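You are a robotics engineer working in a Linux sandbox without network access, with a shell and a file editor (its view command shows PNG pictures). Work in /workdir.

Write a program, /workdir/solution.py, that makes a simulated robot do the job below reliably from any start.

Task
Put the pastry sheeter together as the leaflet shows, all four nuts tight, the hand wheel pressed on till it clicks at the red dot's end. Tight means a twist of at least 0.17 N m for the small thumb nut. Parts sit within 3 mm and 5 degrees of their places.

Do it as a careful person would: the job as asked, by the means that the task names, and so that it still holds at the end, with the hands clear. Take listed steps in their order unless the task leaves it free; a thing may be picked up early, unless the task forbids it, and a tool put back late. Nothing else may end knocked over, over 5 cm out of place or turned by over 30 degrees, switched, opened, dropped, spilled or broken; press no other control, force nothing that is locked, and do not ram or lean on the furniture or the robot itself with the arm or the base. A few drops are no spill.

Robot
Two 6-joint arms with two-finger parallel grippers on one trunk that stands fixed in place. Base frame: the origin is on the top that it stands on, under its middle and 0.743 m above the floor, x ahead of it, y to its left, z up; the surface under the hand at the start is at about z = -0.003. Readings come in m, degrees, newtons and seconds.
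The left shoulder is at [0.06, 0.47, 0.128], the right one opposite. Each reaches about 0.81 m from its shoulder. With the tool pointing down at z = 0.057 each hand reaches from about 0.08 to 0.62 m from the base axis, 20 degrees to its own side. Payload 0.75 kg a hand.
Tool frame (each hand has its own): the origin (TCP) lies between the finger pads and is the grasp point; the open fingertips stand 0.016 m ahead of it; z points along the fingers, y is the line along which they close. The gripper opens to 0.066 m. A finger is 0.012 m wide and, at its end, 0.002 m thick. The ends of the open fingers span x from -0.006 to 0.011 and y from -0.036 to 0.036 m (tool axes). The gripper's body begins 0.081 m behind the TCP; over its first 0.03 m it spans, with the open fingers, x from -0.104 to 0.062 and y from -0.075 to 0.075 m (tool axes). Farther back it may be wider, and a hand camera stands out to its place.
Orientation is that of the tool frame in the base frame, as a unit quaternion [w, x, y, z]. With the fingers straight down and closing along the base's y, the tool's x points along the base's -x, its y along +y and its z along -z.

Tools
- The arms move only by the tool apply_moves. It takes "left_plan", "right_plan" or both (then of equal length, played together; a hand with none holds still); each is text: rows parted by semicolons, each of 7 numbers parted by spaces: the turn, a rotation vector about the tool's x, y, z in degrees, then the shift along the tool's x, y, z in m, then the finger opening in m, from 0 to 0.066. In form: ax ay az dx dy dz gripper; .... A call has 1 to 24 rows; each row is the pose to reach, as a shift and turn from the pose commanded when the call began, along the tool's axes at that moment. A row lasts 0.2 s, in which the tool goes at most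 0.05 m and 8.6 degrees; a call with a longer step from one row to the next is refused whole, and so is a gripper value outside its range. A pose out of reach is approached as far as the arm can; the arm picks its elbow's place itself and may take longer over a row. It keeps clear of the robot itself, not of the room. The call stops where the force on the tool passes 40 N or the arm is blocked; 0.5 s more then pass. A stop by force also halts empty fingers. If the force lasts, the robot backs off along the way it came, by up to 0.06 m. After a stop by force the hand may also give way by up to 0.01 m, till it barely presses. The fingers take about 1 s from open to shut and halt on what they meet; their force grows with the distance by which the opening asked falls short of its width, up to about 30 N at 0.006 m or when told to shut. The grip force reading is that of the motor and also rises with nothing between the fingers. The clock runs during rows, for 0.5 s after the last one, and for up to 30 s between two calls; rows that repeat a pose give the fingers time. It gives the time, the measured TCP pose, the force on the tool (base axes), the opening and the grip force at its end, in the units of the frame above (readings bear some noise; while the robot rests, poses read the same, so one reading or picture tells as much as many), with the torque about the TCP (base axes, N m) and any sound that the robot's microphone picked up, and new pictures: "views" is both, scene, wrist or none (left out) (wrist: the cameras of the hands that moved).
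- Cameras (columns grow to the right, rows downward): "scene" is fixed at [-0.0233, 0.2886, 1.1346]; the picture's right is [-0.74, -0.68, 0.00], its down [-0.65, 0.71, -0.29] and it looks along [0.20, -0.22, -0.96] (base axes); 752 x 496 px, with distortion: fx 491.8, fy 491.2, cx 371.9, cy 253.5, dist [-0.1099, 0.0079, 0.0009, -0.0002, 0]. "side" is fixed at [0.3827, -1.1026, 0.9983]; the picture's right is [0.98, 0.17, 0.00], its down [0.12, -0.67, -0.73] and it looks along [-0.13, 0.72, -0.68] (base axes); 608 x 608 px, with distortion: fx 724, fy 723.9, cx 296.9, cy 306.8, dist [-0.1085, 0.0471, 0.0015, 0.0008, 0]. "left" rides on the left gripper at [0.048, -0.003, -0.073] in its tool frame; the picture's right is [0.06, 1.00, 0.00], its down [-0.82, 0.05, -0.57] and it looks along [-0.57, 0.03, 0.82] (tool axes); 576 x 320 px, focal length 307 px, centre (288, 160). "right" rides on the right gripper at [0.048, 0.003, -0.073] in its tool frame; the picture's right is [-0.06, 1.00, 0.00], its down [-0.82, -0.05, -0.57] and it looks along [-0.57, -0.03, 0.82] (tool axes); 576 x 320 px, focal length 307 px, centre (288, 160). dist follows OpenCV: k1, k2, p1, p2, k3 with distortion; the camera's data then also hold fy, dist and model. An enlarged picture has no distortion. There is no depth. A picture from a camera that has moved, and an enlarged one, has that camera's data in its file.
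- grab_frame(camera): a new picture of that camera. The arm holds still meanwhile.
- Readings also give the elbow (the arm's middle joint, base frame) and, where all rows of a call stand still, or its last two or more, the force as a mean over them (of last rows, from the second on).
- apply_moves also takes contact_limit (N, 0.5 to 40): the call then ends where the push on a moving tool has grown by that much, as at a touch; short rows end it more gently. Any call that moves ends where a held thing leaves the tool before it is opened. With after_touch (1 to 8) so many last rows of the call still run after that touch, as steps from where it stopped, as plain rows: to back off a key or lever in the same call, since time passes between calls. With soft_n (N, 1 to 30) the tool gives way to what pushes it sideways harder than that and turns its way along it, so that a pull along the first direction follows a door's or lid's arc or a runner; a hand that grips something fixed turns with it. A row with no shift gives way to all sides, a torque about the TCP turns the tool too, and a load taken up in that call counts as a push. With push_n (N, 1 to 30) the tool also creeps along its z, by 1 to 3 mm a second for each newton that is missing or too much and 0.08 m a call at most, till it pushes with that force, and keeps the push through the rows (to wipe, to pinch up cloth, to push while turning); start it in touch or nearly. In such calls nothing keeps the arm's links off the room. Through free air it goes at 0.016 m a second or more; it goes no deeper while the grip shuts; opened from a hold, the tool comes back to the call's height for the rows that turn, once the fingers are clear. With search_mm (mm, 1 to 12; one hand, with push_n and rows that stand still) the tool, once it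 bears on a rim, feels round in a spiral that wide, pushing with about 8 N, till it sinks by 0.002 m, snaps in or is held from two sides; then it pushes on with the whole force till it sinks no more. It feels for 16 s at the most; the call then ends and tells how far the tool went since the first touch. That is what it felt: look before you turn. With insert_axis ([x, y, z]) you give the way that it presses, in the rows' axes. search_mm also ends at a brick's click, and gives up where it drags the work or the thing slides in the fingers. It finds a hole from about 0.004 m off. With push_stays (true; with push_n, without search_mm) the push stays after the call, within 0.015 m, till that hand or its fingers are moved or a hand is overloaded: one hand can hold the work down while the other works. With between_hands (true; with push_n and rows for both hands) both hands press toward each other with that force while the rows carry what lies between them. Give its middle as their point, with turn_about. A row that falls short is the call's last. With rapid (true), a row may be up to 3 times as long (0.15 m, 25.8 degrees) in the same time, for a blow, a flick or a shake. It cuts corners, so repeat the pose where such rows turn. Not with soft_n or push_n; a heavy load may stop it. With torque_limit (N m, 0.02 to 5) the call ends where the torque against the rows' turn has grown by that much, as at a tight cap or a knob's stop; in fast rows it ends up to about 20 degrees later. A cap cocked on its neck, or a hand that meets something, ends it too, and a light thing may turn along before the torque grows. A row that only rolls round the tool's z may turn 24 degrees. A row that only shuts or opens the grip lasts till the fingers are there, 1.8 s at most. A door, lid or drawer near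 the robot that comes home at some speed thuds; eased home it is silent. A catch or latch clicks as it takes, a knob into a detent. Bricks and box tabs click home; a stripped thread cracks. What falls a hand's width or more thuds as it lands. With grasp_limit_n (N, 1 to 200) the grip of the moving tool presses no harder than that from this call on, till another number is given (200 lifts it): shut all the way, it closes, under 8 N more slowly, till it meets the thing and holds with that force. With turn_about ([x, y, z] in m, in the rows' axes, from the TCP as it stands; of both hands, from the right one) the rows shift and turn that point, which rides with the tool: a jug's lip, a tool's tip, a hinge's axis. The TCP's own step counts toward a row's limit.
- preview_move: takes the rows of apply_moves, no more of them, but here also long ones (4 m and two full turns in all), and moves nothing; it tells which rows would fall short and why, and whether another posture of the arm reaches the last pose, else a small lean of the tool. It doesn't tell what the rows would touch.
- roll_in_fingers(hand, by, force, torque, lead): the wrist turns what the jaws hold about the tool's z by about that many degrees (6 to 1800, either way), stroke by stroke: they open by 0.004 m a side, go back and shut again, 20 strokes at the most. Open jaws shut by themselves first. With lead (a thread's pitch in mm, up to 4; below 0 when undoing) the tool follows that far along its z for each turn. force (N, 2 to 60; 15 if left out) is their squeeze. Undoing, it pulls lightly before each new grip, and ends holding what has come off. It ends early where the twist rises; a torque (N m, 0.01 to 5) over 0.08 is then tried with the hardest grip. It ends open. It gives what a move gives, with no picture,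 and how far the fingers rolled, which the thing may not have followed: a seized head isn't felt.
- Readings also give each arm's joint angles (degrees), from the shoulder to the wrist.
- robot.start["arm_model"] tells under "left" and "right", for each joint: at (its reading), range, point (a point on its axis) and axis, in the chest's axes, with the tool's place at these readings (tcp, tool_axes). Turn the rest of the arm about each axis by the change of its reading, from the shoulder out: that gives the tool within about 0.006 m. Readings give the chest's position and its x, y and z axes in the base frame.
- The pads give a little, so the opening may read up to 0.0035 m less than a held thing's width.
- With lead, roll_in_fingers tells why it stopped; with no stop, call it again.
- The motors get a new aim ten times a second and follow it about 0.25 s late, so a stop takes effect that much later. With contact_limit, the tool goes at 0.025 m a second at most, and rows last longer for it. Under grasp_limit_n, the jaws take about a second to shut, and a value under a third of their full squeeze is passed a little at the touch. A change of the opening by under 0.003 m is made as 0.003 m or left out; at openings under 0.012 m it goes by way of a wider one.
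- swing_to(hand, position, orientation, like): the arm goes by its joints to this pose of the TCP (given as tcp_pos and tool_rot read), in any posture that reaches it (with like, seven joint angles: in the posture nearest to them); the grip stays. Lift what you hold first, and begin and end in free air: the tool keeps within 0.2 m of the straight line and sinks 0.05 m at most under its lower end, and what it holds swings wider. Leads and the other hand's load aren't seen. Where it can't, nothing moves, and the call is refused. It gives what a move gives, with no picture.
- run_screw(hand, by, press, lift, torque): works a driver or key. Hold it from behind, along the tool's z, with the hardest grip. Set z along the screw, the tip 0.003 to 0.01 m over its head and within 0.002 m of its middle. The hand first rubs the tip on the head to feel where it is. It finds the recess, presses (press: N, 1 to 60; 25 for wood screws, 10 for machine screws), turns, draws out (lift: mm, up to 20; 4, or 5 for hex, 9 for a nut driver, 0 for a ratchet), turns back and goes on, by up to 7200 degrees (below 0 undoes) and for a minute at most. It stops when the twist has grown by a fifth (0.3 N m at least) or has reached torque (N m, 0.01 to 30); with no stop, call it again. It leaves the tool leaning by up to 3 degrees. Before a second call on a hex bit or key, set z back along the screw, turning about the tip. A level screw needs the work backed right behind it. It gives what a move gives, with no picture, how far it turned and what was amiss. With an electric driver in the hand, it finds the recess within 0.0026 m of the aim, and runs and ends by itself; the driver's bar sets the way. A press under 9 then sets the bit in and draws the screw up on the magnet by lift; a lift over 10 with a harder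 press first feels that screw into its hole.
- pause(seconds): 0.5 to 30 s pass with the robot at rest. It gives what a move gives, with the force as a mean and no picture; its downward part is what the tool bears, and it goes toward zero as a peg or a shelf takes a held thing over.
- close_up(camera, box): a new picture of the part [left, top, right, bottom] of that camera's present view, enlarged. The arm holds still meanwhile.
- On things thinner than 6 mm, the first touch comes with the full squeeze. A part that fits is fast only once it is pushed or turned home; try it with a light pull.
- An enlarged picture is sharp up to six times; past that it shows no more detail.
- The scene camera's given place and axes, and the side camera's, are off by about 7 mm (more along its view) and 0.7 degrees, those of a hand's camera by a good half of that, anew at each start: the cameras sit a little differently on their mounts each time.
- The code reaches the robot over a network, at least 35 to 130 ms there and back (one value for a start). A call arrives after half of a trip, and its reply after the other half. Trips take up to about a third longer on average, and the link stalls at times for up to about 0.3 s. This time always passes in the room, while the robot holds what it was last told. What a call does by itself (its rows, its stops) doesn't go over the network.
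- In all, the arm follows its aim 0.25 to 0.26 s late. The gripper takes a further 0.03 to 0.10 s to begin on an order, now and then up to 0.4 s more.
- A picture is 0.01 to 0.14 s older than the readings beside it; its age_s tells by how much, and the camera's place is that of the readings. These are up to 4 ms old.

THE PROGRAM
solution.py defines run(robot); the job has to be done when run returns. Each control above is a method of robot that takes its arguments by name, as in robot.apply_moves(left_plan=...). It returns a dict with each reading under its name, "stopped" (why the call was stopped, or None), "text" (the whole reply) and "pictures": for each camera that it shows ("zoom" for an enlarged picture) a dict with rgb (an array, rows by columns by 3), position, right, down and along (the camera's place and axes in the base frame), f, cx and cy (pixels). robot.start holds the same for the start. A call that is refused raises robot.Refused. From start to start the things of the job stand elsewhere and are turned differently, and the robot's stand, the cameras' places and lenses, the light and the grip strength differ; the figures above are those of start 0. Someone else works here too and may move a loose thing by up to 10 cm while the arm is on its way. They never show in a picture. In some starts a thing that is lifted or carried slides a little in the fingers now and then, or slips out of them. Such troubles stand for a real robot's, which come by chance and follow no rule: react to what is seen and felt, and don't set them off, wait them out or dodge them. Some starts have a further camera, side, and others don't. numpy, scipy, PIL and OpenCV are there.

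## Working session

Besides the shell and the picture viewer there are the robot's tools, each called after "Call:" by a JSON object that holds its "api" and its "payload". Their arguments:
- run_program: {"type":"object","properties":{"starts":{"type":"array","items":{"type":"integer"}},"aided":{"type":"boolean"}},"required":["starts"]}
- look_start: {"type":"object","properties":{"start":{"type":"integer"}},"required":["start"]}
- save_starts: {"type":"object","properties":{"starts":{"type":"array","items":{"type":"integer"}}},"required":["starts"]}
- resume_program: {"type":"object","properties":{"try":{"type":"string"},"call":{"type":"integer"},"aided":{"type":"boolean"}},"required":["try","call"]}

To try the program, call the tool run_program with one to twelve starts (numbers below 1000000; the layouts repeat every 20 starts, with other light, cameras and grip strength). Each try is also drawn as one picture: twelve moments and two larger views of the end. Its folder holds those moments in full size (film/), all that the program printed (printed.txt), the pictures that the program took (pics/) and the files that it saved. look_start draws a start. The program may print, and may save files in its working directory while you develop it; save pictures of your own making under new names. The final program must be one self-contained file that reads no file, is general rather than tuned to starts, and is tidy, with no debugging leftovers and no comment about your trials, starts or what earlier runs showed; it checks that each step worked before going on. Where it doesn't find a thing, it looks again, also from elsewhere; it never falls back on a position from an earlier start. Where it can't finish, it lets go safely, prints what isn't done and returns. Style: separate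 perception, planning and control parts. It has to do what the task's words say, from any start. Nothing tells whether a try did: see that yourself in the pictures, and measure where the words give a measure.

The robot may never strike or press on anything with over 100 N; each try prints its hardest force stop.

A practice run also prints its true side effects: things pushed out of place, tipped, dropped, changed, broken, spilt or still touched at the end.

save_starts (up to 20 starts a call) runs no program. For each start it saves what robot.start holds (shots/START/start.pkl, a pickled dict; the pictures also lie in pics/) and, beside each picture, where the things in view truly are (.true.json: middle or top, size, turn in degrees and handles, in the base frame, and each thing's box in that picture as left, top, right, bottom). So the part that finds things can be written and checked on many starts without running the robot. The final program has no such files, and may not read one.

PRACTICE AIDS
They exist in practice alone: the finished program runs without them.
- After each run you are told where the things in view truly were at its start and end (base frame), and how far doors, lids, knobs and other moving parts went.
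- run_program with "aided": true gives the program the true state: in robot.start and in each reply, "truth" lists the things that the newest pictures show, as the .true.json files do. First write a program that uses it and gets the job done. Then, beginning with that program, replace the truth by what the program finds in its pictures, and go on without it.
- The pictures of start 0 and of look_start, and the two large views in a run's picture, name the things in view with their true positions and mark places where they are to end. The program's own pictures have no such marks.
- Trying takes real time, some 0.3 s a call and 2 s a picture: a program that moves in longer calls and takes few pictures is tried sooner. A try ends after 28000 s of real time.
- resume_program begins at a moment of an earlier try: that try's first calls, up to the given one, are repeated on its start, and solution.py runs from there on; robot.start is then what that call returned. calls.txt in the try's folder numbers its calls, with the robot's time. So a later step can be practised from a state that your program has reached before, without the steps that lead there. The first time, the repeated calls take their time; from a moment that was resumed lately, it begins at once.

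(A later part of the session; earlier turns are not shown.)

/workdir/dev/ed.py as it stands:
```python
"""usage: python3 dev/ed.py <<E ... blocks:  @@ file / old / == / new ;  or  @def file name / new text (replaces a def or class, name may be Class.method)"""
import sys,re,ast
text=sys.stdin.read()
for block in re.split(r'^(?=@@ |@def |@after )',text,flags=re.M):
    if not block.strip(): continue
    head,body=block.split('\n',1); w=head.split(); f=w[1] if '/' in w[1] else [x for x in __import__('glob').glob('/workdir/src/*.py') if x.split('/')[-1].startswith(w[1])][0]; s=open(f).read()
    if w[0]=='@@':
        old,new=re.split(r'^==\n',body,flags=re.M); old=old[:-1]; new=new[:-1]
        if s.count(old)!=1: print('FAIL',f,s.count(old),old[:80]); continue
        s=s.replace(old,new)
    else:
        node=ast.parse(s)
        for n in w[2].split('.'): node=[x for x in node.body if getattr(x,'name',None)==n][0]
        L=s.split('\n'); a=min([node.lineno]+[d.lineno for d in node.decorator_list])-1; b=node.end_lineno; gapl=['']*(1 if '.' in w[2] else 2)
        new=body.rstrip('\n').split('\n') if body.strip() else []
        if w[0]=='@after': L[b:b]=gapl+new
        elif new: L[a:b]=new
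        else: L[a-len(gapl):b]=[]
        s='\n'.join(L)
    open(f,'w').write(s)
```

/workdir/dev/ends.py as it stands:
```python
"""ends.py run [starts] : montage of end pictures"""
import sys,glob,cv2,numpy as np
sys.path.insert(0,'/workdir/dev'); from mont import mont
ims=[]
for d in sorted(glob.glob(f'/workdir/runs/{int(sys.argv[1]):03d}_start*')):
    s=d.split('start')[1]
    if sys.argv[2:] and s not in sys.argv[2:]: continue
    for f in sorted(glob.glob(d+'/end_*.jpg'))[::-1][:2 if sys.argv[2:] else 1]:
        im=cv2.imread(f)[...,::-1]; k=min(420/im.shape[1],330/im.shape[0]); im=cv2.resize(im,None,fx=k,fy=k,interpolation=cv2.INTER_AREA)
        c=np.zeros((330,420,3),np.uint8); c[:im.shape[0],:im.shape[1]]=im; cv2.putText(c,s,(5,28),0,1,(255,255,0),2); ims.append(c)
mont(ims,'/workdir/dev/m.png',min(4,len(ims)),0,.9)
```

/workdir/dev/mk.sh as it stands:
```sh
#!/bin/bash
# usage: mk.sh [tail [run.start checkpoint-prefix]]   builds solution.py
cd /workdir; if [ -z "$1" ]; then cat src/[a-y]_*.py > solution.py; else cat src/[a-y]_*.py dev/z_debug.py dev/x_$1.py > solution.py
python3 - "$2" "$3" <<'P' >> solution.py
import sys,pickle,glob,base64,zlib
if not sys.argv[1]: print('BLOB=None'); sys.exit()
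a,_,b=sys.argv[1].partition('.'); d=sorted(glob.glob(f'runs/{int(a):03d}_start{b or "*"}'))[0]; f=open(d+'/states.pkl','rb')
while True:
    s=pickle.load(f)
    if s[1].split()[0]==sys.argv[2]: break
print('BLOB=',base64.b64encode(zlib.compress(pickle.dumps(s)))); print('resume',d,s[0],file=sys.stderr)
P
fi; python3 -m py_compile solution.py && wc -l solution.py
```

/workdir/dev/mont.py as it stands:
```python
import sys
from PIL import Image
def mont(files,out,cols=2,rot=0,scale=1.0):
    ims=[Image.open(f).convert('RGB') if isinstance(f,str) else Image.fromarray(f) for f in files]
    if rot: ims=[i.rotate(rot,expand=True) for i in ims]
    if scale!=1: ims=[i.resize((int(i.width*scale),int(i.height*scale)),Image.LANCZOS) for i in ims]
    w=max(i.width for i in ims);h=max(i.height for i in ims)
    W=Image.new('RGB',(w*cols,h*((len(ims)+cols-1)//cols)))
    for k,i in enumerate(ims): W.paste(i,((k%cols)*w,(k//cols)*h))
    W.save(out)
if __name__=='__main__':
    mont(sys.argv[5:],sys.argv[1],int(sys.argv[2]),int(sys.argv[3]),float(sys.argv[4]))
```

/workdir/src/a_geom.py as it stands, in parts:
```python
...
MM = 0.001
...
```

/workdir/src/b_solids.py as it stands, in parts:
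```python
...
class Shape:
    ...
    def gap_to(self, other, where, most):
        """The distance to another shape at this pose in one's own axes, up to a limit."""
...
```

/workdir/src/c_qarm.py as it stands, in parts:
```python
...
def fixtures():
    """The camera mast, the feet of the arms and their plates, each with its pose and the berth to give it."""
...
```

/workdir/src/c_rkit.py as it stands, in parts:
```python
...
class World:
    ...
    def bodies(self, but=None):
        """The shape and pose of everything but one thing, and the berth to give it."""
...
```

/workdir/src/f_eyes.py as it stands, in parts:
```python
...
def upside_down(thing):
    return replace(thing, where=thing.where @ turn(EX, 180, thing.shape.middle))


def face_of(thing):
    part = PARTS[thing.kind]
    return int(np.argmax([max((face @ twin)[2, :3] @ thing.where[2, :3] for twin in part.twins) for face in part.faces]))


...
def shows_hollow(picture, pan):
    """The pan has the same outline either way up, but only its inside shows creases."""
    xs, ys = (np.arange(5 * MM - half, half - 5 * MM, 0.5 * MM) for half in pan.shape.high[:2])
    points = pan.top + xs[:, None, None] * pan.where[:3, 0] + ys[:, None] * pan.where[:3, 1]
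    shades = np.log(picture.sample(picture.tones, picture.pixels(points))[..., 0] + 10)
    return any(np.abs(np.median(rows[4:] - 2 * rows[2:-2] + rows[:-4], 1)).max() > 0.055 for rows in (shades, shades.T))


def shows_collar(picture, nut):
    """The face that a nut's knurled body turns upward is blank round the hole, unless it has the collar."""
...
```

```bash
cd /workdir && python3 dev/ed.py <<'E'
@@ f_eyes
    return np.quantile(np.ptp(shades, axis=0), 0.7)
==
    return np.quantile(np.ptp(shades, axis=0), 0.7) > 0.12


def right_way_up(picture, thing):
    """Turns over a thing whose outline has been fitted the wrong way up."""
    upright, is_flat = thing.where[2, 2] > 0, abs(thing.where[2, 2]) > 0.9
    is_mistaken = (thing.kind == "pan" and shows_hollow(picture, thing) != upright
                   or thing.kind == "nut" and is_flat and shows_collar(picture, thing) == upright)
    return upside_down(thing) if is_mistaken else thing
@@ f_eyes
                is_mistaken = best.kind == "pan" and shows_hollow(close, best) != (face_of(best) == 0)
                return [upside_down(best) if is_mistaken else best]
==
                return [right_way_up(close, best)]
@@ c_rkit
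        return min(thing.shape.gap_to(shape, back @ where, 10 * MM) for shape, where, _ in [*self.bodies(), fixtures()[0]])
==
        return min(thing.shape.gap_to(shape, back @ where, 10 * MM) + max(0, berth - 2 * MM)
                   for shape, where, berth in [*self.bodies(), fixtures()[0]])
E
grep -n "def fixtures" -A14 src/c_parts.py src/c_qarm.py | head -40; cat src/e_find.py
```

```text
src/c_qarm.py:78:def fixtures():
src/c_qarm.py-79-    """The camera mast, the feet of the arms and their plates, each with its pose and the berth to give it."""
src/c_qarm.py-80-    uprights = [cylinder((0, 0, 0), (0, 0, 30), 56, "black", pitch=8),
src/c_qarm.py-81-                box((-32, 32), (-30, 30), (0, 65), "black", pitch=8),
src/c_qarm.py-82-                cylinder((0, 0, 20), (-190, 0, 700), 22, "black", pitch=8),
src/c_qarm.py-83-                cylinder((-190, -45, 700), (-190, 45, 700), 45, "black", pitch=20)]
src/c_qarm.py-84-    uprights += [cylinder((60, s * 470, 0), (60, s * 470, height), radius, "black", pitch=15)
src/c_qarm.py-85-                 for s in SIDES for height, radius in ((30, 105), (165, 74))]
src/c_qarm.py-86-    plates = [box((-160, 168), (s * 358, s * 582), (-15, 8), "black", pitch=20) for s in SIDES]
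src/c_qarm.py-87-    return (Shape(uprights), SAME, 6 * MM), (Shape(plates), SAME, 2.5 * MM)
src/c_qarm.py-88-
src/c_qarm.py-89-
src/c_qarm.py-90-def arm_shape(hand, joints, radius=48):
src/c_qarm.py-91-    """The upper arm and the forearm, roughly."""
src/c_qarm.py-92-    places = [T[:3, 3] / MM for T in link_poses(hand, joints)]
def plan_view(pictures, xs, ys, level, grain=0.8 * MM):
    """Joins a picture and enlargements of it into one that looks straight down on
    this part of the table, with the given size of a pixel."""
    eye = pictures[0].camera[:3, 3]
    size = int((ys[1] - ys[0]) / grain), int((xs[1] - xs[0]) / grain)
    view = dict(position=eye, right=-EY, down=-EX, along=-EZ, f=(eye[2] - level) / grain,
                cx=(ys[1] - eye[1]) / grain, cy=(xs[1] - eye[0]) / grain)
    to_rays = np.array([[0, -1, view["cy"] - 0.5], [-1, 0, view["cx"] - 0.5], [0, 0, -view["f"]]])
    joined = seen = None
    for picture in pictures:
        lens = np.c_[picture.f * np.eye(3, 2), np.r_[picture.centre - 0.5, 1]]
        warp = lens @ picture.camera[:3, :3].T @ to_rays
        layer = cv2.warpPerspective(picture.rgb, warp, size, borderMode=cv2.BORDER_REPLICATE,
                                    flags=cv2.INTER_CUBIC | cv2.WARP_INVERSE_MAP).astype(np.float32)
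        inside = cv2.warpPerspective(np.ones(picture.rgb.shape[:2], np.uint8), warp, size,
                                     flags=cv2.INTER_NEAREST | cv2.WARP_INVERSE_MAP) > 0
        if joined is None:
            joined, seen = layer, inside
        elif (inside & seen).any():
            inside &= seen
            old, new = (cv2.blur((image + 8) * inside[..., None], (121, 121))[inside]
                        for image in (joined, layer))
            joined[inside] = layer[inside] * old / new
    joined[~seen] = cv2.blur(joined, (61, 61))[~seen]
    result = Picture(dict(view, rgb=np.clip(joined, 0, 255)))
    result.seen = seen
    return result


# Colours against the table's, as logarithms of brightness, red to green and green
# to blue: the usual value, then how far it may stray.
HUE_AXES = np.array([[1 / 3, 1, 0], [1 / 3, -1, 1], [1 / 3, 0, -1]], np.float32)
COLOURS = {
    "black": ((-1.1, -0.01, -0.06), (0.35, 0.08, 0.09)),
    "steel": ((-0.05, -0.03, -0.085), (0.35, 0.06, 0.07)),
    "white": ((0.08, 0, -0.05), (0.18, 0.06, 0.07)),
    "wood": ((-0.25, 0.1, 0.13), (0.25, 0.07, 0.1)),
    "brass": ((-0.3, 0.13, 0.42), (0.3, 0.11, 0.17)),
    "plate": ((-0.25, -0.28, -0.01), (0.3, 0.11, 0.09)),
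    "blue": ((-0.77, -0.3, -0.5), (0.35, 0.22, 0.2)),
    "red": ((-0.7, 0.75, 0.03), (0.35, 0.3, 0.2)),
    "brown": ((-1.0, 0.13, 0.02), (0.35, 0.1, 0.1)),
}


def hues(picture):
    """Each pixel's colour against that of the table, which fills most of a picture."""
    logs = np.log(picture.rgb + np.float32(10)) @ HUE_AXES
    some = logs[::4, ::4][picture.seen[::4, ::4]]
    return logs - np.median(some[some[:, 0] >= np.quantile(some[:, 0], 0.4)], 0)


def likeness(values, colour):
    usual, stray = COLOURS[colour]
    return np.exp(-0.5 * (((values - usual) / stray) ** 2).sum(-1))


def silhouette(picture, shape, where, colours=None):
    mask = np.zeros(picture.rgb.shape[:2], np.uint8)
    for corners, own in zip(shape.corners, shape.colours):
        corners = moved(where, corners)
        if own in (colours or shape.colours) and moved(inverse(picture.camera), corners)[:, 2].min() > 0.01:
            cv2.fillConvexPoly(mask, cv2.convexHull(picture.pixels(corners).astype(np.int32)), 1)
    return mask


def main_shade(picture, shades, shape, where, screens):
    """What the picture shows where the shape has its main colour; nothing if that is out of sight."""
    mask = cv2.erode(silhouette(picture, shape, where, shape.colours[:1]), None) > 0
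    for screen, T, _ in screens:
        mask &= silhouette(picture, screen, T) == 0
    return np.median(shades[mask], 0).tolist() if mask.sum() >= 20 else []


def colour_agreement(picture, shades, shape, where, screens=()):
    """From 0 to 1: has the picture the shape's main colour where the shape stands?"""
    shade = main_shade(picture, shades, shape, where, screens)
    return float(likeness(np.array(shade), shape.colours[0]) ** 0.12) if shade else 0.0


LARGE = 0.12    # the frame and the leaflet have a greater radius than this, the parts a smaller one


class Search:
    """Looks for things in a plan view; what has been found is ruled out for the next."""

    def __init__(self, view, level):
        self.view, self.level, self.shades = view, level, hues(view)
        self.grain = (view.camera[2, 3] - level) / view.f
        self.taken = ~view.seen

    def rule_out(self, shape, where):
        """The frame's plate is spared, as a part may have fallen onto it."""
        self.taken |= silhouette(self.view, shape, where, set(shape.colours) - {"plate"}) > 0

    def share_hidden(self, point):
        """How much of the table round a point could not be searched."""
        offsets = np.array(list(itertools.product(*[np.linspace(-0.1, 0.1, 9)] * 2, [0])))
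        pixels = self.view.pixels(point + offsets)
        columns, rows = pixels[self.view.holds(pixels)].astype(int).T
        return 1 - np.count_nonzero(~self.taken[rows, columns]) / len(pixels)

    def share_in_view(self, shape, where):
        return self.view.holds(self.view.pixels(moved(where, shape.edges[::5, :3]))).mean()

    def presence(self, colour, cell, reach):
        """For each cell of pixels, whether there is something of this colour within so many cells."""
        shades = cv2.blur(self.shades, (3, 3))[cell // 2::cell, cell // 2::cell]
        like = likeness(shades, colour) * ~self.taken[cell // 2::cell, cell // 2::cell]
        like = cv2.dilate(like, np.ones((2 * reach + 1,) * 2, np.uint8))
        return (like > 0.08) * like ** 0.12

    def laid_at(self, shape, lie, pixel):
        middle = moved(lie, shape.middle)
        return shift(self.view.on_level(pixel, self.level + middle[2]) - middle) @ lie

    def grounded(self, where, lie):
        """A fitted pose, slid along its sight line till it lies level on the table."""
        place = self.view.on_level(self.view.pixels(where[:3, 3]), self.level + lie[2, 3])
        return levelled(pose(where[:3, :3], place), shift(self.level * EZ) @ lie)

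    def rough_poses(self, members, lies, count):
        """Slides the drawing of each way to lie over the view, piece by piece, as the
        perspective changes from one piece to the next."""
        view, shape = self.view, members[0][0]
        cell = int(np.clip(round(shape.radius / self.grain / 15), 2, 10))
        height = np.ptp(moved(lies[0], np.vstack(shape.corners))[:, 2])
        steps = int(np.clip(2 * view.f * self.grain / height, 12, 50))
        field = np.pad(view.edge_field(cell), ((0, 0), (steps, steps), (steps, steps)))
        presence = np.pad(self.presence(shape.colours[0], cell, 12 if shape.radius > LARGE else 2), steps)
        scores, ways = np.zeros(presence.shape), np.zeros(presence.shape, int)
        unsearched = presence > 0
        while unsearched.any():
            density = cv2.blur(unsearched.astype(np.float32), (2 * steps + 1,) * 2)
            density += 0.01 * cv2.blur(density, (steps | 1,) * 2)
            column, row = cv2.minMaxLoc(density[steps:-steps, steps:-steps])[3]
            piece = np.s_[row:row + 2 * steps + 1, column:column + 2 * steps + 1]
            for way, lie in enumerate(lies):
                where = self.laid_at(shape, lie, cell * (np.array([column, row]) + 0.5))
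                points, tangents, rim = visible_edges(view, members, where)
                pixels, normals = drawn(view, where, points, tangents)
                keep = thinned(pixels, normals, 2 * cell)
                worth = worth_of(normals[keep], rim[keep])
                local = slide(field, cell, steps, pixels[keep], normals[keep], worth)
                local *= presence[piece] * self.share_in_view(shape, where)
                ways[piece][local > scores[piece]] = way
                scores[piece] = np.maximum(scores[piece], local)
            unsearched[piece] = False
        for _ in range(count):
            _, score, _, peak = cv2.minMaxLoc(scores)
            if score > 0:
                cv2.circle(scores, peak, 4, 0, -1)
                yield self.laid_at(shape, lies[ways[peak[::-1]]], cell * (np.array(peak) - steps + 0.5))

    def find(self, members, lies, count=1):
        """The fits of a model that lies on the table in one of the given ways, best first."""
        shape, fits = members[0][0], []
        reaches, covers = ((12, 6, 3, 2), members[1:]) if shape.radius > LARGE else ((6, 4, 3, 2), [])
        for where in self.rough_poses(members, lies, 5 + 5 * count):
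            doubt = carried(pose(where[:3, :3].T), spread((1, 1, 5), 4)) + depth_doubt(self.view, where)
            fit = fit_edges([self.view], members, where, doubt, reaches=reaches)
            covered = silhouette(self.view, shape, fit.where) > 0
            if covered.any() and self.taken[covered].mean() < 0.5:
                fit.score *= colour_agreement(self.view, self.shades, shape, fit.where,
                                              [(cover, fit.where @ T, 0.0) for cover, T in covers])
                fit.score *= self.share_in_view(shape, fit.where)
                fits.append(fit)
        kept = []
        for fit in sorted(fits, key=lambda fit: -fit.score):
            pixel = self.view.pixels(moved(fit.where, shape.middle))
            if all(np.linalg.norm(pixel - other) * self.grain > 0.6 * shape.radius for _, other in kept):
                kept.append((fit, pixel))
        return [fit for fit, _ in kept]

    def find_with_size(self, kind, lies):
        """Finds a thing of unknown size; gives the score, the size and the pose.

        A model that fits above or below the table is too small or too large by as much."""
        fits = [(fit, size) for size in (0.94, 1.0, 1.06)
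                for fit in self.find([(shape_of(kind, size), SAME)], lies, 0)]
        if not fits:
            return 0.0, None, None
        fit, size = max(fits, key=lambda entry: entry[0].score)
        eye = self.view.camera[:3, 3]
        growth = (eye[2] - self.level) / (eye[2] - fit.where[2, 3])
        place = eye + growth * (fit.where[:3, 3] - eye)
        return fit.score, round(size * growth, 3), shift(place) @ turn(EZ, heading(fit.where[:3, 0]))
```

```bash
cd /workdir && sed -n 1,140p src/d_track.py; cat dev/lib.py | head -30; ls shots | head -30
```

```text
# =============================================================================
# Perception
# =============================================================================

class Picture:
    """A picture without distortion, and the pose of the camera that took it."""

    def __init__(self, data, camera=None):
        self.rgb = np.ascontiguousarray(data["rgb"], np.uint8)
        self.f, self.centre = float(data["f"]), np.array([data["cx"], data["cy"]], float)
        self.size = np.array(self.rgb.shape[1::-1])
        self.lens = np.array([[self.f, 0, data["cx"]], [0, data.get("fy", self.f), data["cy"]],
                              [0, 0, 1]])
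        self.distortion = np.asarray(data.get("dist", np.zeros(5)), float)
        if self.distortion.any():
            plain = self.lens.copy()
            plain[1, 1] = self.f
            self.rgb = cv2.undistort(self.rgb, self.lens, self.distortion, None, plain)
        axes = np.column_stack([data["right"], data["down"], data["along"]])
        self.told = pose(Rotation.from_matrix(axes).as_matrix(), data["position"])
        self.camera = self.told if camera is None else camera
        self.tones = cv2.GaussianBlur(self.rgb.astype(np.float32) @ TONE_AXES, (0, 0), 0.7)
        self.seen = np.ones(self.rgb.shape[:2], bool)
        self._fields = {}

    def pixels(self, points):
        local = moved(inverse(self.camera), points)
        return self.centre + self.f * local[..., :2] / np.maximum(local[..., 2:], 1e-4)

    def taken_from(self, camera):
        other = copy.copy(self)
        other.camera = camera
        return other

    def rays(self, pixels):
        flat = (np.asarray(pixels, float) - self.centre) / self.f
        return np.concatenate([flat, np.ones_like(flat[..., :1])], -1) @ self.camera[:3, :3].T

    def on_level(self, pixels, z):
        rays, eye = self.rays(pixels), self.camera[:3, 3]
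        return eye + rays * (z - eye[2]) / np.minimum(rays[..., 2:], -1e-6)

    def holds(self, pixels, margin=2):
        return ((pixels >= margin) & (pixels <= self.size - margin)).all(-1)

    def sample(self, image, pixels):
        grid = (np.asarray(pixels) - 0.5).astype(np.float32).reshape(len(pixels), -1, 2)
        values = cv2.remap(image, grid, None, cv2.INTER_LINEAR, borderMode=cv2.BORDER_REPLICATE)
        return values.reshape(np.shape(pixels)[:-1] + image.shape[2:])

    def edge_field(self, cell):
        """For eight directions, how clearly an edge runs through each cell of pixels."""
        if cell not in self._fields:
            tones = cv2.GaussianBlur(self.tones, (0, 0), 0.5 + 0.15 * cell)
            dx, dy = (cv2.Sobel(tones, cv2.CV_32F, *order, scale=0.125) for order in ((1, 0), (0, 1)))
            xx, yy, xy = (dx * dx).sum(2), (dy * dy).sum(2), (dx * dy).sum(2)
            power = xx + yy + 1e-6
            clear = power / (power + max(2.0 ** 2, 6 * np.median(power)))
            layers = []
            for angle in np.arange(8) * np.pi / 4:
                agree = np.maximum((np.cos(angle) * (xx - yy) + np.sin(angle) * 2 * xy) / power, 0)
                layer = cv2.blur((clear * agree ** 2).astype(np.float32), (cell | 1, cell | 1))
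                layers.append(layer[cell // 2::cell, cell // 2::cell])
            self._fields[cell] = np.array(layers)
        return self._fields[cell]


# Brightness and two colour differences; colour counts more, as shadows have none.
TONE_AXES = np.array([[0.33, 0.8, 0.4], [0.34, -0.8, 0.4], [0.33, 0, -0.8]], np.float32)


def depth_doubt(picture, where, share=0.015):
    """A thing that is a little larger and as much farther off looks the same."""
    sight = share * np.r_[0, 0, 0, moved(inverse(where), picture.camera[:3, 3])]
    return np.outer(sight, sight)


def visible_edges(picture, members, where, screens=()):
    """The edge points of a rigid group of (shape, pose in the group) that a picture
    shows past the screens, (shape, pose in the room); all in the group's axes."""
    eye = moved(inverse(where), picture.camera[:3, 3])
    blockers = [(shape, T, -0.05 * MM) for shape, T in members]
    blockers += [(shape, inverse(where) @ T, grown) for shape, T, grown in screens]
    found = []
    for index, (shape, T) in enumerate(members):
        points, tangents, rim = shape.outline(moved(inverse(T), eye))
        found.append(np.c_[moved(T, points), tangents @ T[:3, :3].T, rim, np.full(len(rim), index)])
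    found = np.vstack(found)
    found = found[picture.holds(picture.pixels(moved(where, found[:, :3])), 3)]
    for index, (shape, T, grown) in enumerate(blockers):
        back = inverse(T)
        hidden = shape.hides(moved(back, found[:, :3]), moved(back, eye), grown)
        found = found[~hidden | (found[:, 7] == index)]
    return found[:, :3], found[:, 3:6], found[:, 6] > 0


def drawn(picture, where, points, tangents):
    """Where edge points fall in a picture, and the edges' normals there."""
    pixels = picture.pixels(moved(where, points))
    along = unit(picture.pixels(moved(where, points + 0.1 * MM * tangents)) - pixels)
    return pixels, along[:, ::-1] * (1, -1)


def direction_bins(normals):
    return np.round(np.arctan2(normals[:, 1], normals[:, 0]) * 8 / np.pi).astype(int) % 8


def thinned(pixels, normals, cell):
    keys = np.floor(pixels / cell).astype(int) @ (8, 80000) + direction_bins(normals)
    return np.unique(keys, return_index=True)[1]


def worth_of(normals, rim):
    """Silhouettes count more than inner edges, and rare directions more than common ones."""
    alike = np.abs(normals @ normals.T) > 0.9
    worth = np.where(rim, 1.0, 0.5) / np.sqrt(alike.sum(1) + 3)
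    return (worth * 0.75 * len(worth) / (worth.sum() + 1e-9)).astype(np.float32)


class Drawing:
    """The edge points of a model that a picture should show.

    A model is off by the same amount all along an edge, so all the points
    together count for no more than a few independent ones."""
    INDEPENDENT, MODEL_ERROR = 12, 0.15 * MM

    def __init__(self, picture, members, where, screens):
        points, tangents, rim = visible_edges(picture, members, where, screens)
        pixels, normals = drawn(picture, where, points, tangents)
        keep = thinned(pixels, normals, 3)
        self.picture, self.points, self.rim = picture, points[keep], rim[keep]
        self.pixels, self.normals = pixels[keep], normals[keep]
        self.worth = worth_of(self.normals, self.rim)
        depths = moved(inverse(picture.camera) @ where, self.points)[:, 2]
        self.weights = (self.worth * self.INDEPENDENT / (self.worth.sum() + 25)
                        / (0.3 ** 2 + (self.MODEL_ERROR * picture.f / depths) ** 2))

    def shifts(self, where):
        """How far each point has gone across its edge, and how that changes with the pose."""
        to_camera = inverse(self.picture.camera) @ where
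import glob, pickle, json, sys, time, os
for _f in sorted(glob.glob('/workdir/src/[a-y]_*.py')):
    exec(compile(open(_f).read(), _f, 'exec'))
from PIL import Image
sys.path.insert(0,'/workdir/dev')
from mont import mont
np.set_printoptions(precision=2, suppress=True, linewidth=170)
def overlay(pic, groups, screens=(), up=2, img=None):
    im = cv2.resize(pic.rgb, None, fx=up, fy=up, interpolation=cv2.INTER_CUBIC) if img is None else img
    for members, where in groups:
        p,t,rim = visible_edges(pic, members, where, screens)
        px,n = drawn(pic, where, p, t)
        for a,b,r in zip(px,n,rim):
            d=b[::-1]*(1,-1)*0.8
            cv2.line(im, tuple(((a*up-0.5-d)*16).astype(int)), tuple(((a*up-0.5+d)*16).astype(int)), (255,0,255) if r else (0,255,255), 1, cv2.LINE_AA, 4)
    return im
def show(T): 
    s=to_step(T); return np.r_[s[:3]/DEG, s[3:]/MM]
def load(f): return Picture(pickle.load(open(f,'rb')))
def readlog(run):
    out=[]
    with open(f'/workdir/runs/{run}/log.pkl','rb') as f:
        while True:
            try: out.append(pickle.load(f))
            except EOFError: break
    return out
def rtcp(r,h):
    q=r[h+'_tool_rot']; return pose(Rotation.from_quat([q[1],q[2],q[3],q[0]]).as_matrix(),r[h+'_tcp_pos'])
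def truth(s): return json.load(open(f'/workdir/shots/{s%20}/pics/000_scene.true.json'))['things']
def true_frame(th):
0
1
10
11
12
13
14
15
16
17
18
19
2
3
4
5
6
7
8
9
```

```bash
cd /workdir && dev/mk.sh go && df -h . | tail -1 && du -sh runs && free -m
```

```text
3359 solution.py
/dev/vda        252G   13G   69G  16% /
12G	runs
               total        used        free      shared  buff/cache   available
Mem:            3984         407        2563          13        1286        3577
Swap:              0           0           0
```

Call:
{"api": "run_program", "payload": {"starts": [61,62,63,64,65,66,67,70,75,57], "aided": true}}

```text
start 61: the program ran to its end; ended at 2658 s after 1655 calls; force stops 0; side effects: none; picture: runs/056_start61/film.png
truly, at the start (base frame, m): sheeter frame middle [0.367, 0.045, 0.055], turned -95.0 degrees; flour pan middle [0.399, 0.253, -0.003], turned -116.0 degrees; brass bearing middle [0.109, -0.15, -0.001], turned 117.0 degrees; brass bearing middle [0.311, -0.362, -0.001], turned 164.0 degrees; blue gap block middle [0.253, -0.225, 0.01], turned 7.0 degrees; blue gap block middle [0.356, -0.101, 0.01], turned -111.0 degrees; black bearing middle [0.447, -0.291, 0.002], turned -157.0 degrees; black bearing middle [0.456, -0.138, 0.002], turned -164.0 degrees; steel drive roller middle [0.178, 0.279, 0.014], turned 25.0 degrees; white upper roller middle [0.238, 0.318, 0.014], turned -155.0 degrees; clamp bar middle [0.387, -0.442, -0.005], turned 156.0 degrees; feed board middle [0.578, 0.25, 0.015], turned 103.0 degrees; clamp bar middle [0.485, -0.055, -0.005], turned 154.0 degrees; feed board middle [0.59, 0.414, 0.015], turned -18.0 degrees; finger guard middle [0.194, -0.032, 0.014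], turned -103.0 degrees; small thumb nut middle [0.448, -0.208, -0.002], turned -105.0 degrees
truly, at the end (base frame, m): sheeter frame middle [0.367, 0.046, 0.055], turned -95.0 degrees; flour pan middle [0.366, 0.046, 0.011], turned 85.0 degrees; brass bearing middle [0.36, -0.039, 0.029], turned 85.0 degrees; blue gap block middle [0.359, -0.039, 0.058], turned 85.0 degrees; blue gap block middle [0.374, 0.131, 0.058], turned -95.0 degrees; black bearing middle [0.374, 0.13, 0.089], turned -95.0 degrees; black bearing middle [0.359, -0.04, 0.089], turned 85.0 degrees; steel drive roller middle [0.366, 0.037, 0.038], turned -5.0 degrees; white upper roller middle [0.367, 0.047, 0.077], turned -5.0 degrees; clamp bar middle [0.359, -0.039, 0.107], turned -95.0 degrees; feed board middle [0.318, 0.05, 0.029], turned -95.0 degrees; clamp bar middle [0.374, 0.13, 0.107], turned 85.0 degrees; feed board middle [0.416, 0.041, 0.029], turned -95.0 degrees; finger guard middle [0.336, 0.048, 0.084], turned 85.0 degrees; small thumb nut middle [0.385, -0.042, 0.121], turned 52.0 degrees; small thumb nut middle [0.4, 0.128, 0.121], turned -72.0 degrees
The sheeter is put together.

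start 62: the program ran to its end; ended at 2469 s after 1465 calls; force stops 0; side effects: none; picture: runs/056_start62/film.png
truly, at the start (base frame, m): sheeter frame middle [0.231, 0.03, 0.057], turned -90.0 degrees; flour pan middle [-0.048, 0.152, 0.003], turned -37.0 degrees; brass bearing middle [0.026, -0.091, 0.005], turned 126.0 degrees; brass bearing middle [0.354, -0.073, 0.005], turned -93.0 degrees; blue gap block middle [0.006, -0.174, 0.015], turned 25.0 degrees; blue gap block middle [0.109, -0.092, 0.015], turned 44.0 degrees; black bearing middle [0.337, -0.127, 0.008], turned -75.0 degrees; black bearing middle [0.367, -0.303, 0.008], turned -124.0 degrees; steel drive roller middle [0.16, 0.262, 0.019], turned -8.0 degrees; white upper roller middle [0.224, 0.262, 0.019], turned -8.0 degrees; clamp bar middle [0.178, -0.123, 0.002], turned -61.0 degrees; feed board middle [0.4, 0.254, 0.02], turned -2.0 degrees; clamp bar middle [0.226, -0.253, 0.002], turned -49.0 degrees; feed board middle [0.448, 0.424, 0.02], turned -3.0 degrees; finger guard middle [0.121, 0.051, 0.019], turned -92.0 degrees; small thumb nut middle [0.224, -0.187, 0.004], turned 40.0 degrees
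truly, at the end (base frame, m): sheeter frame middle [0.231, 0.03, 0.057], turned -89.0 degrees; flour pan middle [0.231, 0.031, 0.016], turned 90.0 degrees; blue gap block middle [0.232, -0.049, 0.06], turned -89.0 degrees; blue gap block middle [0.23, 0.11, 0.06], turned -89.0 degrees; black bearing middle [0.231, -0.049, 0.089], turned -89.0 degrees; black bearing middle [0.23, 0.109, 0.089], turned 91.0 degrees; steel drive roller middle [0.231, 0.022, 0.041], turned 1.0 degrees; white upper roller middle [0.231, 0.03, 0.077], turned -179.0 degrees; clamp bar middle [0.229, 0.11, 0.106], turned 90.0 degrees; feed board middle [0.276, 0.03, 0.033], turned 91.0 degrees; clamp bar middle [0.231, -0.049, 0.106], turned -90.0 degrees; feed board middle [0.185, 0.029, 0.033], turned -90.0 degrees; finger guard middle [0.202, 0.03, 0.084], turned -90.0 degrees; small thumb nut middle [0.206, 0.109, 0.118], turned 36.0 degrees; small thumb nut middle [0.254, 0.11, 0.118], turned -6.0 degrees; small thumb nut middle [0.207, -0.049, 0.118], turned 173.0 degrees
The sheeter is put together.

start 63: the program ran to its end; ended at 2541 s after 1604 calls; force stops 0; side effects: none; picture: runs/056_start63/film.png
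truly, at the start (base frame, m): sheeter frame middle [0.384, 0.044, 0.063], turned 167.0 degrees; flour pan middle [0.47, 0.451, 0.0], turned 83.0 degrees; brass bearing middle [0.32, -0.214, 0.003], turned 20.0 degrees; brass bearing middle [0.316, -0.275, 0.003], turned -168.0 degrees; blue gap block middle [0.501, -0.421, 0.014], turned -37.0 degrees; blue gap block middle [0.273, -0.465, 0.014], turned 132.0 degrees; black bearing middle [0.591, -0.341, 0.006], turned 112.0 degrees; black bearing middle [0.118, -0.096, 0.006], turned -169.0 degrees; steel drive roller middle [0.222, 0.355, 0.019], turned 160.0 degrees; white upper roller middle [0.295, 0.339, 0.019], turned 160.0 degrees; clamp bar middle [0.361, -0.144, -0.001], turned 104.0 degrees; feed board middle [0.472, 0.244, 0.02], turned -128.0 degrees; clamp bar middle [0.46, -0.22, -0.001], turned -49.0 degrees; feed board middle [0.601, 0.451, 0.02], turned -140.0 degrees; finger guard middle [0.198, 0.088, 0.019], turned -109.0 degrees; small thumb nut middle [0.37, -0.232, 0.002], turned 96.0 degrees
truly, at the end (base frame, m): sheeter frame middle [0.384, 0.043, 0.063], turned 167.0 degrees; flour pan middle [0.384, 0.043, 0.015], turned 167.0 degrees; brass bearing middle [0.474, 0.022, 0.035], turned 167.0 degrees; brass bearing middle [0.295, 0.063, 0.035], turned -13.0 degrees; blue gap block middle [0.295, 0.063, 0.066], turned 167.0 degrees; blue gap block middle [0.474, 0.022, 0.066], turned -13.0 degrees; black bearing middle [0.474, 0.023, 0.1], turned 168.0 degrees; black bearing middle [0.295, 0.063, 0.1], turned 167.0 degrees; steel drive roller middle [0.375, 0.045, 0.044], turned 77.0 degrees; white upper roller middle [0.384, 0.043, 0.086], turned -103.0 degrees; clamp bar middle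 [0.473, 0.023, 0.119], turned 166.0 degrees; feed board middle [0.373, -0.008, 0.035], turned -13.0 degrees; clamp bar middle [0.294, 0.064, 0.119], turned -13.0 degrees; feed board middle [0.396, 0.094, 0.035], turned 167.0 degrees; finger guard middle [0.391, 0.075, 0.094], turned 167.0 degrees; small thumb nut middle [0.48, 0.05, 0.134], turned 141.0 degrees
The sheeter is put together.

start 64: the program ran to its end; ended at 2565 s after 1500 calls; force stops 0; side effects: none; picture: runs/056_start64/film.png
truly, at the start (base frame, m): sheeter frame middle [0.358, 0.022, 0.056], turned 84.0 degrees; flour pan middle [0.442, 0.231, -0.002], turned -87.0 degrees; brass bearing middle [0.308, -0.155, 0.001], turned -153.0 degrees; brass bearing middle [0.221, 0.013, 0.001], turned 23.0 degrees; blue gap block middle [0.234, -0.199, 0.011], turned 138.0 degrees; blue gap block middle [0.435, -0.263, 0.011], turned -95.0 degrees; black bearing middle [0.074, -0.221, 0.004], turned 0.0 degrees; black bearing middle [0.474, -0.155, 0.004], turned -161.0 degrees; steel drive roller middle [0.143, 0.293, 0.016], turned -18.0 degrees; white upper roller middle [0.21, 0.281, 0.016], turned -18.0 degrees; clamp bar middle [0.399, -0.202, -0.003], turned -95.0 degrees; feed board middle [0.354, 0.282, 0.017], turned -90.0 degrees; clamp bar middle [0.135, -0.213, -0.003], turned 39.0 degrees; feed board middle [0.527, 0.483, 0.017], turned -31.0 degrees; finger guard middle [0.134, 0.004, 0.015], turned -98.0 degrees; small thumb nut middle [0.413, -0.305, 0.0], turned -6.0 degrees
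truly, at the end (base frame, m): sheeter frame middle [0.359, 0.021, 0.056], turned 83.0 degrees; flour pan middle [0.359, 0.022, 0.012], turned 83.0 degrees; brass bearing middle [0.369, 0.105, 0.031], turned 83.0 degrees; brass bearing middle [0.348, -0.063, 0.031], turned -97.0 degrees; blue gap block middle [0.348, -0.063, 0.059], turned -97.0 degrees; blue gap block middle [0.369, 0.105, 0.059], turned 83.0 degrees; black bearing middle [0.369, 0.105, 0.09], turned -97.0 degrees; black bearing middle [0.348, -0.063, 0.09], turned -97.0 degrees; steel drive roller middle [0.36, 0.03, 0.039], turned 173.0 degrees; white upper roller middle [0.358, 0.021, 0.078], turned -7.0 degrees; clamp bar middle [0.368, 0.106, 0.108], turned 84.0 degrees; feed board middle [0.311, 0.027, 0.031], turned 83.0 degrees; clamp bar middle [0.349, -0.063, 0.108], turned -97.0 degrees; feed board middle [0.407, 0.016, 0.031], turned 83.0 degrees; finger guard middle [0.389, 0.018, 0.085], turned 83.0 degrees; small thumb nut middle [0.323, -0.06, 0.121], turned -61.0 degrees
The sheeter is put together.

start 65: the program ran to its end; ended at 2481 s after 1454 calls; force stops 0; side effects: none; picture: runs/056_start65/film.png
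truly, at the start (base frame, m): sheeter frame middle [0.295, 0.031, 0.06], turned -101.0 degrees; flour pan middle [0.532, 0.327, 0.006], turned 178.0 degrees; brass bearing middle [0.041, -0.212, 0.008], turned 164.0 degrees; brass bearing middle [0.466, 0.042, 0.008], turned -6.0 degrees; blue gap block middle [0.041, -0.092, 0.018], turned -87.0 degrees; blue gap block middle [0.02, -0.322, 0.018], turned -177.0 degrees; black bearing middle [0.272, -0.178, 0.011], turned -19.0 degrees; black bearing middle [0.249, -0.405, 0.011], turned 9.0 degrees; steel drive roller middle [0.237, 0.309, 0.022], turned -21.0 degrees; white upper roller middle [0.302, 0.295, 0.022], turned 159.0 degrees; clamp bar middle [0.346, -0.155, 0.005], turned -104.0 degrees; feed board middle [0.562, 0.193, 0.023], turned 61.0 degrees; clamp bar middle [0.13, -0.197, 0.005], turned -115.0 degrees; feed board middle [0.529, 0.42, 0.023], turned -156.0 degrees; finger guard middle [0.153, 0.029, 0.022], turned -90.0 degrees; small thumb nut middle [0.272, -0.348, 0.007], turned 99.0 degrees
truly, at the end (base frame, m): sheeter frame middle [0.295, 0.031, 0.06], turned -101.0 degrees; flour pan middle [0.296, 0.031, 0.019], turned -100.0 degrees; brass bearing middle [0.281, -0.047, 0.036], turned 80.0 degrees; blue gap block middle [0.281, -0.047, 0.063], turned -100.0 degrees; black bearing middle [0.281, -0.046, 0.092], turned 79.0 degrees; steel drive roller middle [0.294, 0.023, 0.044], turned -10.0 degrees; white upper roller middle [0.295, 0.031, 0.081], turned -11.0 degrees; clamp bar middle [0.28, -0.046, 0.109], turned -101.0 degrees; feed board middle [0.25, 0.039, 0.036], turned 79.0 degrees; clamp bar middle [0.31, 0.11, 0.109], turned 79.0 degrees; feed board middle [0.34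, 0.022, 0.036], turned 79.0 degrees; finger guard middle [0.267, 0.037, 0.087], turned 80.0 degrees; small thumb nut middle [0.257, -0.042, 0.121], turned -45.0 degrees; small thumb nut middle [0.304, -0.051, 0.121], turned 9.0 degrees; small thumb nut middle [0.333, 0.105, 0.121], turned -147.0 degrees; small thumb nut middle [0.286, 0.114, 0.121], turned -96.0 degrees
The sheeter is put together.

start 66: the program ran to its end; ended at 2711 s after 1631 calls; force stops 0; side effects: none; picture: runs/056_start66/film.png
truly, at the start (base frame, m): sheeter frame middle [0.335, 0.066, 0.062], turned -13.0 degrees; flour pan middle [0.457, 0.235, 0.006], turned -89.0 degrees; brass bearing middle [0.155, -0.316, 0.008], turned 6.0 degrees; brass bearing middle [0.383, -0.455, 0.008], turned 41.0 degrees; blue gap block middle [0.416, -0.156, 0.018], turned -5.0 degrees; blue gap block middle [0.309, -0.121, 0.018], turned 87.0 degrees; black bearing middle [0.246, -0.061, 0.011], turned 146.0 degrees; black bearing middle [0.312, -0.205, 0.011], turned -70.0 degrees; steel drive roller middle [0.247, 0.35, 0.023], turned 161.0 degrees; white upper roller middle [0.313, 0.338, 0.023], turned 161.0 degrees; clamp bar middle [0.065, -0.146, 0.004], turned -35.0 degrees; feed board middle [0.58, 0.238, 0.024], turned -49.0 degrees; clamp bar middle [0.154, -0.187, 0.004], turned -136.0 degrees; feed board middle [0.541, 0.408, 0.024], turned -31.0 degrees; finger guard middle [0.173, 0.052, 0.022], turned -99.0 degrees; small thumb nut middle [0.261, -0.208, 0.007], turned -63.0 degrees
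truly, at the end (base frame, m): sheeter frame middle [0.335, 0.066, 0.062], turned -13.0 degrees; flour pan middle [0.336, 0.067, 0.019], turned 167.0 degrees; brass bearing middle [0.255, 0.085, 0.037], turned 167.0 degrees; brass bearing middle [0.415, 0.047, 0.037], turned 167.0 degrees; blue gap block middle [0.255, 0.085, 0.065], turned 167.0 degrees; blue gap block middle [0.414, 0.047, 0.065], turned -13.0 degrees; black bearing middle [0.415, 0.047, 0.095], turned 167.0 degrees; black bearing middle [0.255, 0.085, 0.095], turned -13.0 degrees; steel drive roller middle [0.343, 0.064, 0.045], turned -103.0 degrees; white upper roller middle [0.336, 0.066, 0.083], turned -103.0 degrees; clamp bar middle [0.414, 0.047, 0.112], turned -13.0 degrees; feed board middle [0.345, 0.112, 0.037], turned 167.0 degrees; clamp bar middle [0.255, 0.085, 0.112], turned -13.0 degrees; feed board middle [0.324, 0.02, 0.037], turned -13.0 degrees; finger guard middle [0.328, 0.038, 0.09], turned 167.0 degrees; small thumb nut middle [0.261, 0.109, 0.125], turned 32.0 degrees
The sheeter is put together.

start 67: the program ran to its end; ended at 2643 s after 1580 calls; force stops 0; side effects: none; picture: runs/056_start67/film.png
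truly, at the start (base frame, m): sheeter frame middle [0.292, 0.017, 0.055], turned -92.0 degrees; flour pan middle [0.436, 0.248, -0.003], turned 137.0 degrees; brass bearing middle [0.387, -0.443, 0.0], turned -4.0 degrees; brass bearing middle [0.1, -0.09, 0.0], turned -18.0 degrees; blue gap block middle [0.154, -0.068, 0.01], turned 111.0 degrees; blue gap block middle [0.424, 0.026, 0.01], turned -167.0 degrees; black bearing middle [0.177, -0.182, 0.003], turned 102.0 degrees; black bearing middle [0.388, -0.363, 0.003], turned 96.0 degrees; steel drive roller middle [0.178, 0.264, 0.015], turned 24.0 degrees; white upper roller middle [0.236, 0.301, 0.015], turned 24.0 degrees; clamp bar middle [0.275, -0.447, -0.004], turned -15.0 degrees; feed board middle [0.604, 0.216, 0.016], turned -39.0 degrees; clamp bar middle [0.319, -0.155, -0.004], turned -68.0 degrees; feed board middle [0.457, 0.521, 0.016], turned 34.0 degrees; finger guard middle [0.145, 0.049, 0.014], turned -119.0 degrees; small thumb nut middle [0.409, -0.301, -0.001], turned 89.0 degrees
truly, at the end (base frame, m): sheeter frame middle [0.291, 0.017, 0.055], turned -91.0 degrees; flour pan middle [0.291, 0.016, 0.011], turned -92.0 degrees; brass bearing middle [0.289, -0.068, 0.03], turned -91.0 degrees; blue gap block middle [0.289, -0.068, 0.058], turned 89.0 degrees; blue gap block middle [0.294, 0.102, 0.058], turned 89.0 degrees; black bearing middle [0.294, 0.101, 0.089], turned -91.0 degrees; black bearing middle [0.29, -0.068, 0.089], turned 89.0 degrees; steel drive roller middle [0.291, 0.008, 0.038], turned -1.0 degrees; white upper roller middle [0.292, 0.018, 0.077], turned 179.0 degrees; clamp bar middle [0.289, -0.067, 0.107], turned -92.0 degrees; feed board middle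 [0.339, 0.015, 0.03], turned -91.0 degrees; clamp bar middle [0.293, 0.102, 0.107], turned -92.0 degrees; feed board middle [0.243, 0.018, 0.03], turned -91.0 degrees; finger guard middle [0.261, 0.019, 0.084], turned -91.0 degrees; small thumb nut middle [0.319, 0.101, 0.12], turned -78.0 degrees; small thumb nut middle [0.263, -0.067, 0.12], turned -105.0 degrees
The sheeter is put together.

start 70: the program ran to its end; ended at 2954 s after 1768 calls; force stops 0; side effects: none; picture: runs/056_start70/film.png
truly, at the start (base frame, m): sheeter frame middle [0.331, -0.027, 0.069], turned -93.0 degrees; flour pan middle [0.538, 0.158, 0.006], turned -155.0 degrees; brass bearing middle [0.358, -0.428, 0.009], turned 16.0 degrees; brass bearing middle [0.462, 0.061, 0.009], turned -108.0 degrees; blue gap block middle [0.265, -0.259, 0.02], turned 168.0 degrees; blue gap block middle [0.446, -0.318, 0.02], turned -76.0 degrees; black bearing middle [0.135, -0.167, 0.012], turned -60.0 degrees; black bearing middle [0.502, -0.43, 0.012], turned -74.0 degrees; steel drive roller middle [0.195, 0.235, 0.025], turned 3.0 degrees; white upper roller middle [0.271, 0.25, 0.025], turned -177.0 degrees; clamp bar middle [-0.007, -0.238, 0.005], turned -82.0 degrees; feed board middle [0.641, 0.328, 0.026], turned 79.0 degrees; clamp bar middle [0.085, -0.287, 0.005], turned -159.0 degrees; feed board middle [0.516, 0.393, 0.026], turned 115.0 degrees; finger guard middle [0.148, -0.01, 0.025], turned -74.0 degrees; small thumb nut middle [0.171, -0.35, 0.008], turned 163.0 degrees
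truly, at the end (base frame, m): sheeter frame middle [0.331, -0.027, 0.069], turned -93.0 degrees; flour pan middle [0.331, -0.028, 0.022], turned 87.0 degrees; brass bearing middle [0.327, -0.119, 0.042], turned 88.0 degrees; blue gap block middle [0.335, 0.065, 0.072], turned 87.0 degrees; blue gap block middle [0.327, -0.12, 0.072], turned 88.0 degrees; black bearing middle [0.335, 0.065, 0.106], turned 87.0 degrees; black bearing middle [0.327, -0.12, 0.106], turned 87.0 degrees; steel drive roller middle [0.331, -0.037, 0.051], turned -2.0 degrees; white upper roller middle [0.331, -0.026, 0.093], turned -3.0 degrees; clamp bar middle [0.336, 0.065, 0.126], turned 87.0 degrees; feed board middle [0.279, -0.024, 0.042], turned -93.0 degrees; clamp bar middle [0.326, -0.119, 0.126], turned 87.0 degrees; feed board middle [0.384, -0.03, 0.042], turned -93.0 degrees; finger guard middle [0.298, -0.026, 0.101], turned -93.0 degrees; small thumb nut middle [0.355, -0.121, 0.14], turned -15.0 degrees; small thumb nut middle [0.363, 0.063, 0.14], turned 23.0 degrees
The sheeter is put together.

start 75: the program ran to its end; ended at 2947 s after 1663 calls; force stops 0; side effects: none; picture: runs/056_start75/film.png
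truly, at the start (base frame, m): sheeter frame middle [0.318, -0.037, 0.06], turned 87.0 degrees; flour pan middle [0.536, 0.316, 0.001], turned -22.0 degrees; brass bearing middle [0.36, -0.21, 0.003], turned 7.0 degrees; brass bearing middle [0.223, -0.178, 0.003], turned -10.0 degrees; blue gap block middle [0.102, -0.208, 0.014], turned 100.0 degrees; blue gap block middle [0.158, -0.234, 0.014], turned 56.0 degrees; black bearing middle [0.275, -0.33, 0.007], turned 98.0 degrees; black bearing middle [0.376, -0.348, 0.007], turned -161.0 degrees; steel drive roller middle [0.332, 0.276, 0.018], turned 165.0 degrees; white upper roller middle [0.401, 0.267, 0.019], turned 165.0 degrees; clamp bar middle [0.081, -0.341, -0.001], turned -67.0 degrees; feed board middle [0.533, 0.179, 0.02], turned -133.0 degrees; clamp bar middle [0.466, -0.422, -0.001], turned -176.0 degrees; feed board middle [0.448, 0.43, 0.02], turned 175.0 degrees; finger guard middle [0.183, 0.045, 0.018], turned -76.0 degrees; small thumb nut middle [0.2, -0.281, 0.002], turned 171.0 degrees
truly, at the end (base frame, m): sheeter frame middle [0.318, -0.037, 0.06], turned 87.0 degrees; flour pan middle [0.319, -0.037, 0.015], turned -93.0 degrees; brass bearing middle [0.324, 0.049, 0.034], turned -94.0 degrees; brass bearing middle [0.313, -0.124, 0.034], turned 87.0 degrees; blue gap block middle [0.324, 0.049, 0.063], turned 86.0 degrees; blue gap block middle [0.313, -0.124, 0.063], turned -93.0 degrees; black bearing middle [0.324, 0.049, 0.095], turned -94.0 degrees; black bearing middle [0.313, -0.124, 0.095], turned -93.0 degrees; steel drive roller middle [0.319, -0.028, 0.042], turned 176.0 degrees; white upper roller middle [0.318, -0.038, 0.082], turned -3.0 degrees; clamp bar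 middle [0.313, -0.123, 0.113], turned 86.0 degrees; feed board middle [0.269, -0.035, 0.034], turned 87.0 degrees; clamp bar middle [0.322, 0.049, 0.113], turned 87.0 degrees; feed board middle [0.368, -0.041, 0.034], turned 86.0 degrees; finger guard middle [0.349, -0.04, 0.089], turned -93.0 degrees; small thumb nut middle [0.339, -0.125, 0.126], turned -88.0 degrees
The sheeter is put together.

start 57: the program ran to its end; ended at 2562 s after 1600 calls; force stops 0; side effects: none; picture: runs/056_start57/film.png
truly, at the start (base frame, m): sheeter frame middle [0.391, 0.054, 0.059], turned -78.0 degrees; flour pan middle [0.43, 0.345, 0.002], turned -129.0 degrees; brass bearing middle [0.474, -0.163, 0.004], turned 149.0 degrees; brass bearing middle [0.575, -0.375, 0.004], turned -110.0 degrees; blue gap block middle [0.209, -0.294, 0.015], turned -11.0 degrees; blue gap block middle [0.403, -0.127, 0.015], turned 18.0 degrees; black bearing middle [0.4, -0.201, 0.007], turned 30.0 degrees; black bearing middle [0.187, -0.035, 0.007], turned 90.0 degrees; steel drive roller middle [0.231, 0.359, 0.019], turned -12.0 degrees; white upper roller middle [0.301, 0.355, 0.019], turned 168.0 degrees; clamp bar middle [0.324, -0.158, 0.0], turned -165.0 degrees; feed board middle [0.641, 0.191, 0.02], turned -149.0 degrees; clamp bar middle [0.099, -0.056, 0.0], turned -171.0 degrees; feed board middle [0.569, 0.35, 0.02], turned 75.0 degrees; finger guard middle [0.199, 0.068, 0.019], turned -70.0 degrees; small thumb nut middle [0.235, -0.228, 0.003], turned -175.0 degrees
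truly, at the end (base frame, m): sheeter frame middle [0.391, 0.054, 0.059], turned -78.0 degrees; flour pan middle [0.392, 0.055, 0.016], turned 103.0 degrees; brass bearing middle [0.409, -0.028, 0.034], turned 103.0 degrees; brass bearing middle [0.372, 0.137, 0.034], turned -78.0 degrees; blue gap block middle [0.409, -0.028, 0.062], turned 102.0 degrees; blue gap block middle [0.373, 0.137, 0.062], turned -78.0 degrees; black bearing middle [0.373, 0.137, 0.094], turned 102.0 degrees; black bearing middle [0.409, -0.028, 0.094], turned 102.0 degrees; steel drive roller middle [0.393, 0.046, 0.043], turned -167.0 degrees; white upper roller middle [0.391, 0.054, 0.081], turned 12.0 degrees; clamp bar middle [0.409, -0.027, 0.112], turned 102.0 degrees; feed board middle [0.343, 0.045, 0.034], turned -78.0 degrees; clamp bar middle [0.373, 0.137, 0.112], turned 102.0 degrees; feed board middle [0.439, 0.065, 0.034], turned -78.0 degrees; finger guard middle [0.361, 0.049, 0.088], turned -78.0 degrees; small thumb nut middle [0.348, 0.131, 0.124], turned -1.0 degrees
The sheeter is put together.
```

```bash
cd /workdir && python3 dev/sm.py 56 | cut -c1-260; for d in runs/056_start*; do echo $d $(grep -o "IDENT .* face [1-9].*" $d/log.txt | grep -v "IDENT guard.*face 1\|IDENT wheel.*face 8" | cut -c1-70 | tr '\n' '|'); done; python3 dev/ends.py 56
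```

```text
start57 braR:12 T braL:10 bluR:10 T bluL:9 T T <770 guard is not where it was> T T wheR:9
start61 braR:11 T braL:11 bluR:10 T bluL:8 T T T T wheR:15
start62 braR:10 T braL:9 bluR:8 bluL:8 T T T T
start63 braR38:9 braR:8 bluR38:10 bluR23:9 <492 black bearing has slipped out of fingers> T barR38:6 nutR30:9 T T wheR:9
start64 braR:10 T braL:10 bluR:9 T bluL:11 T T T T H
start65 braR:9 braL:8 bluR:8 T bluL:8 T T T T wheR:9
start66 T braL:10 T braL:9 T bluL:10 T bluL:9 guaL:10 T T T wheR60:5
start67 T <196 pan has slipped out of fingers> braR:9 braL:10 bluR:9 bluL:9!e0t2@524 blaR:8 T T T T <1348 nut is not where it was>
start70 T braL:10 <282 brass bearing is not where it was> braR:10 T <417 blue block has slipped out of fingers> bluL:10 bluR:9 T blaL:8 T T T <947 bar has slipped out of fingers> T T <1204 nut has slipped out of fingers> T <1523 OOR> <1525 OOR>> <1527 OOR>> T 
start75 T braL:8 braR:9 T bluL:10 bluR:8 T T <702 there is no free way for arm> T T T <913 nut has slipped out of fingers> T <1071 nut has > T nutL:9 nutR38:3 T nutR52:4 <1538 wheel is not where it was> <1556 wheel is> H wheL45:7
runs/056_start57
runs/056_start61
runs/056_start62
runs/056_start63
runs/056_start64
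runs/056_start65
runs/056_start66
runs/056_start67
runs/056_start70 IDENT nut [196. -88.] face 2 [197. -86.] T[265.2 -16.3 0.4 -31.5]|IDENT nut [ 208. -148.] face 1 [ 208. -149.] T[-35.4 141.1 129.2 24.3|
runs/056_start75 IDENT nut [ 334. -195.] face 2 [ 335. -193.] T[-96.6 134.1 -0.1 -9.9|IDENT nut [ 206. -256.] face 1 [ 207. -257.] T[2.8 3.2 1. 0.5]|IDENT wheel [ 193. -373.] face 19 [ 188. -366.] |
```

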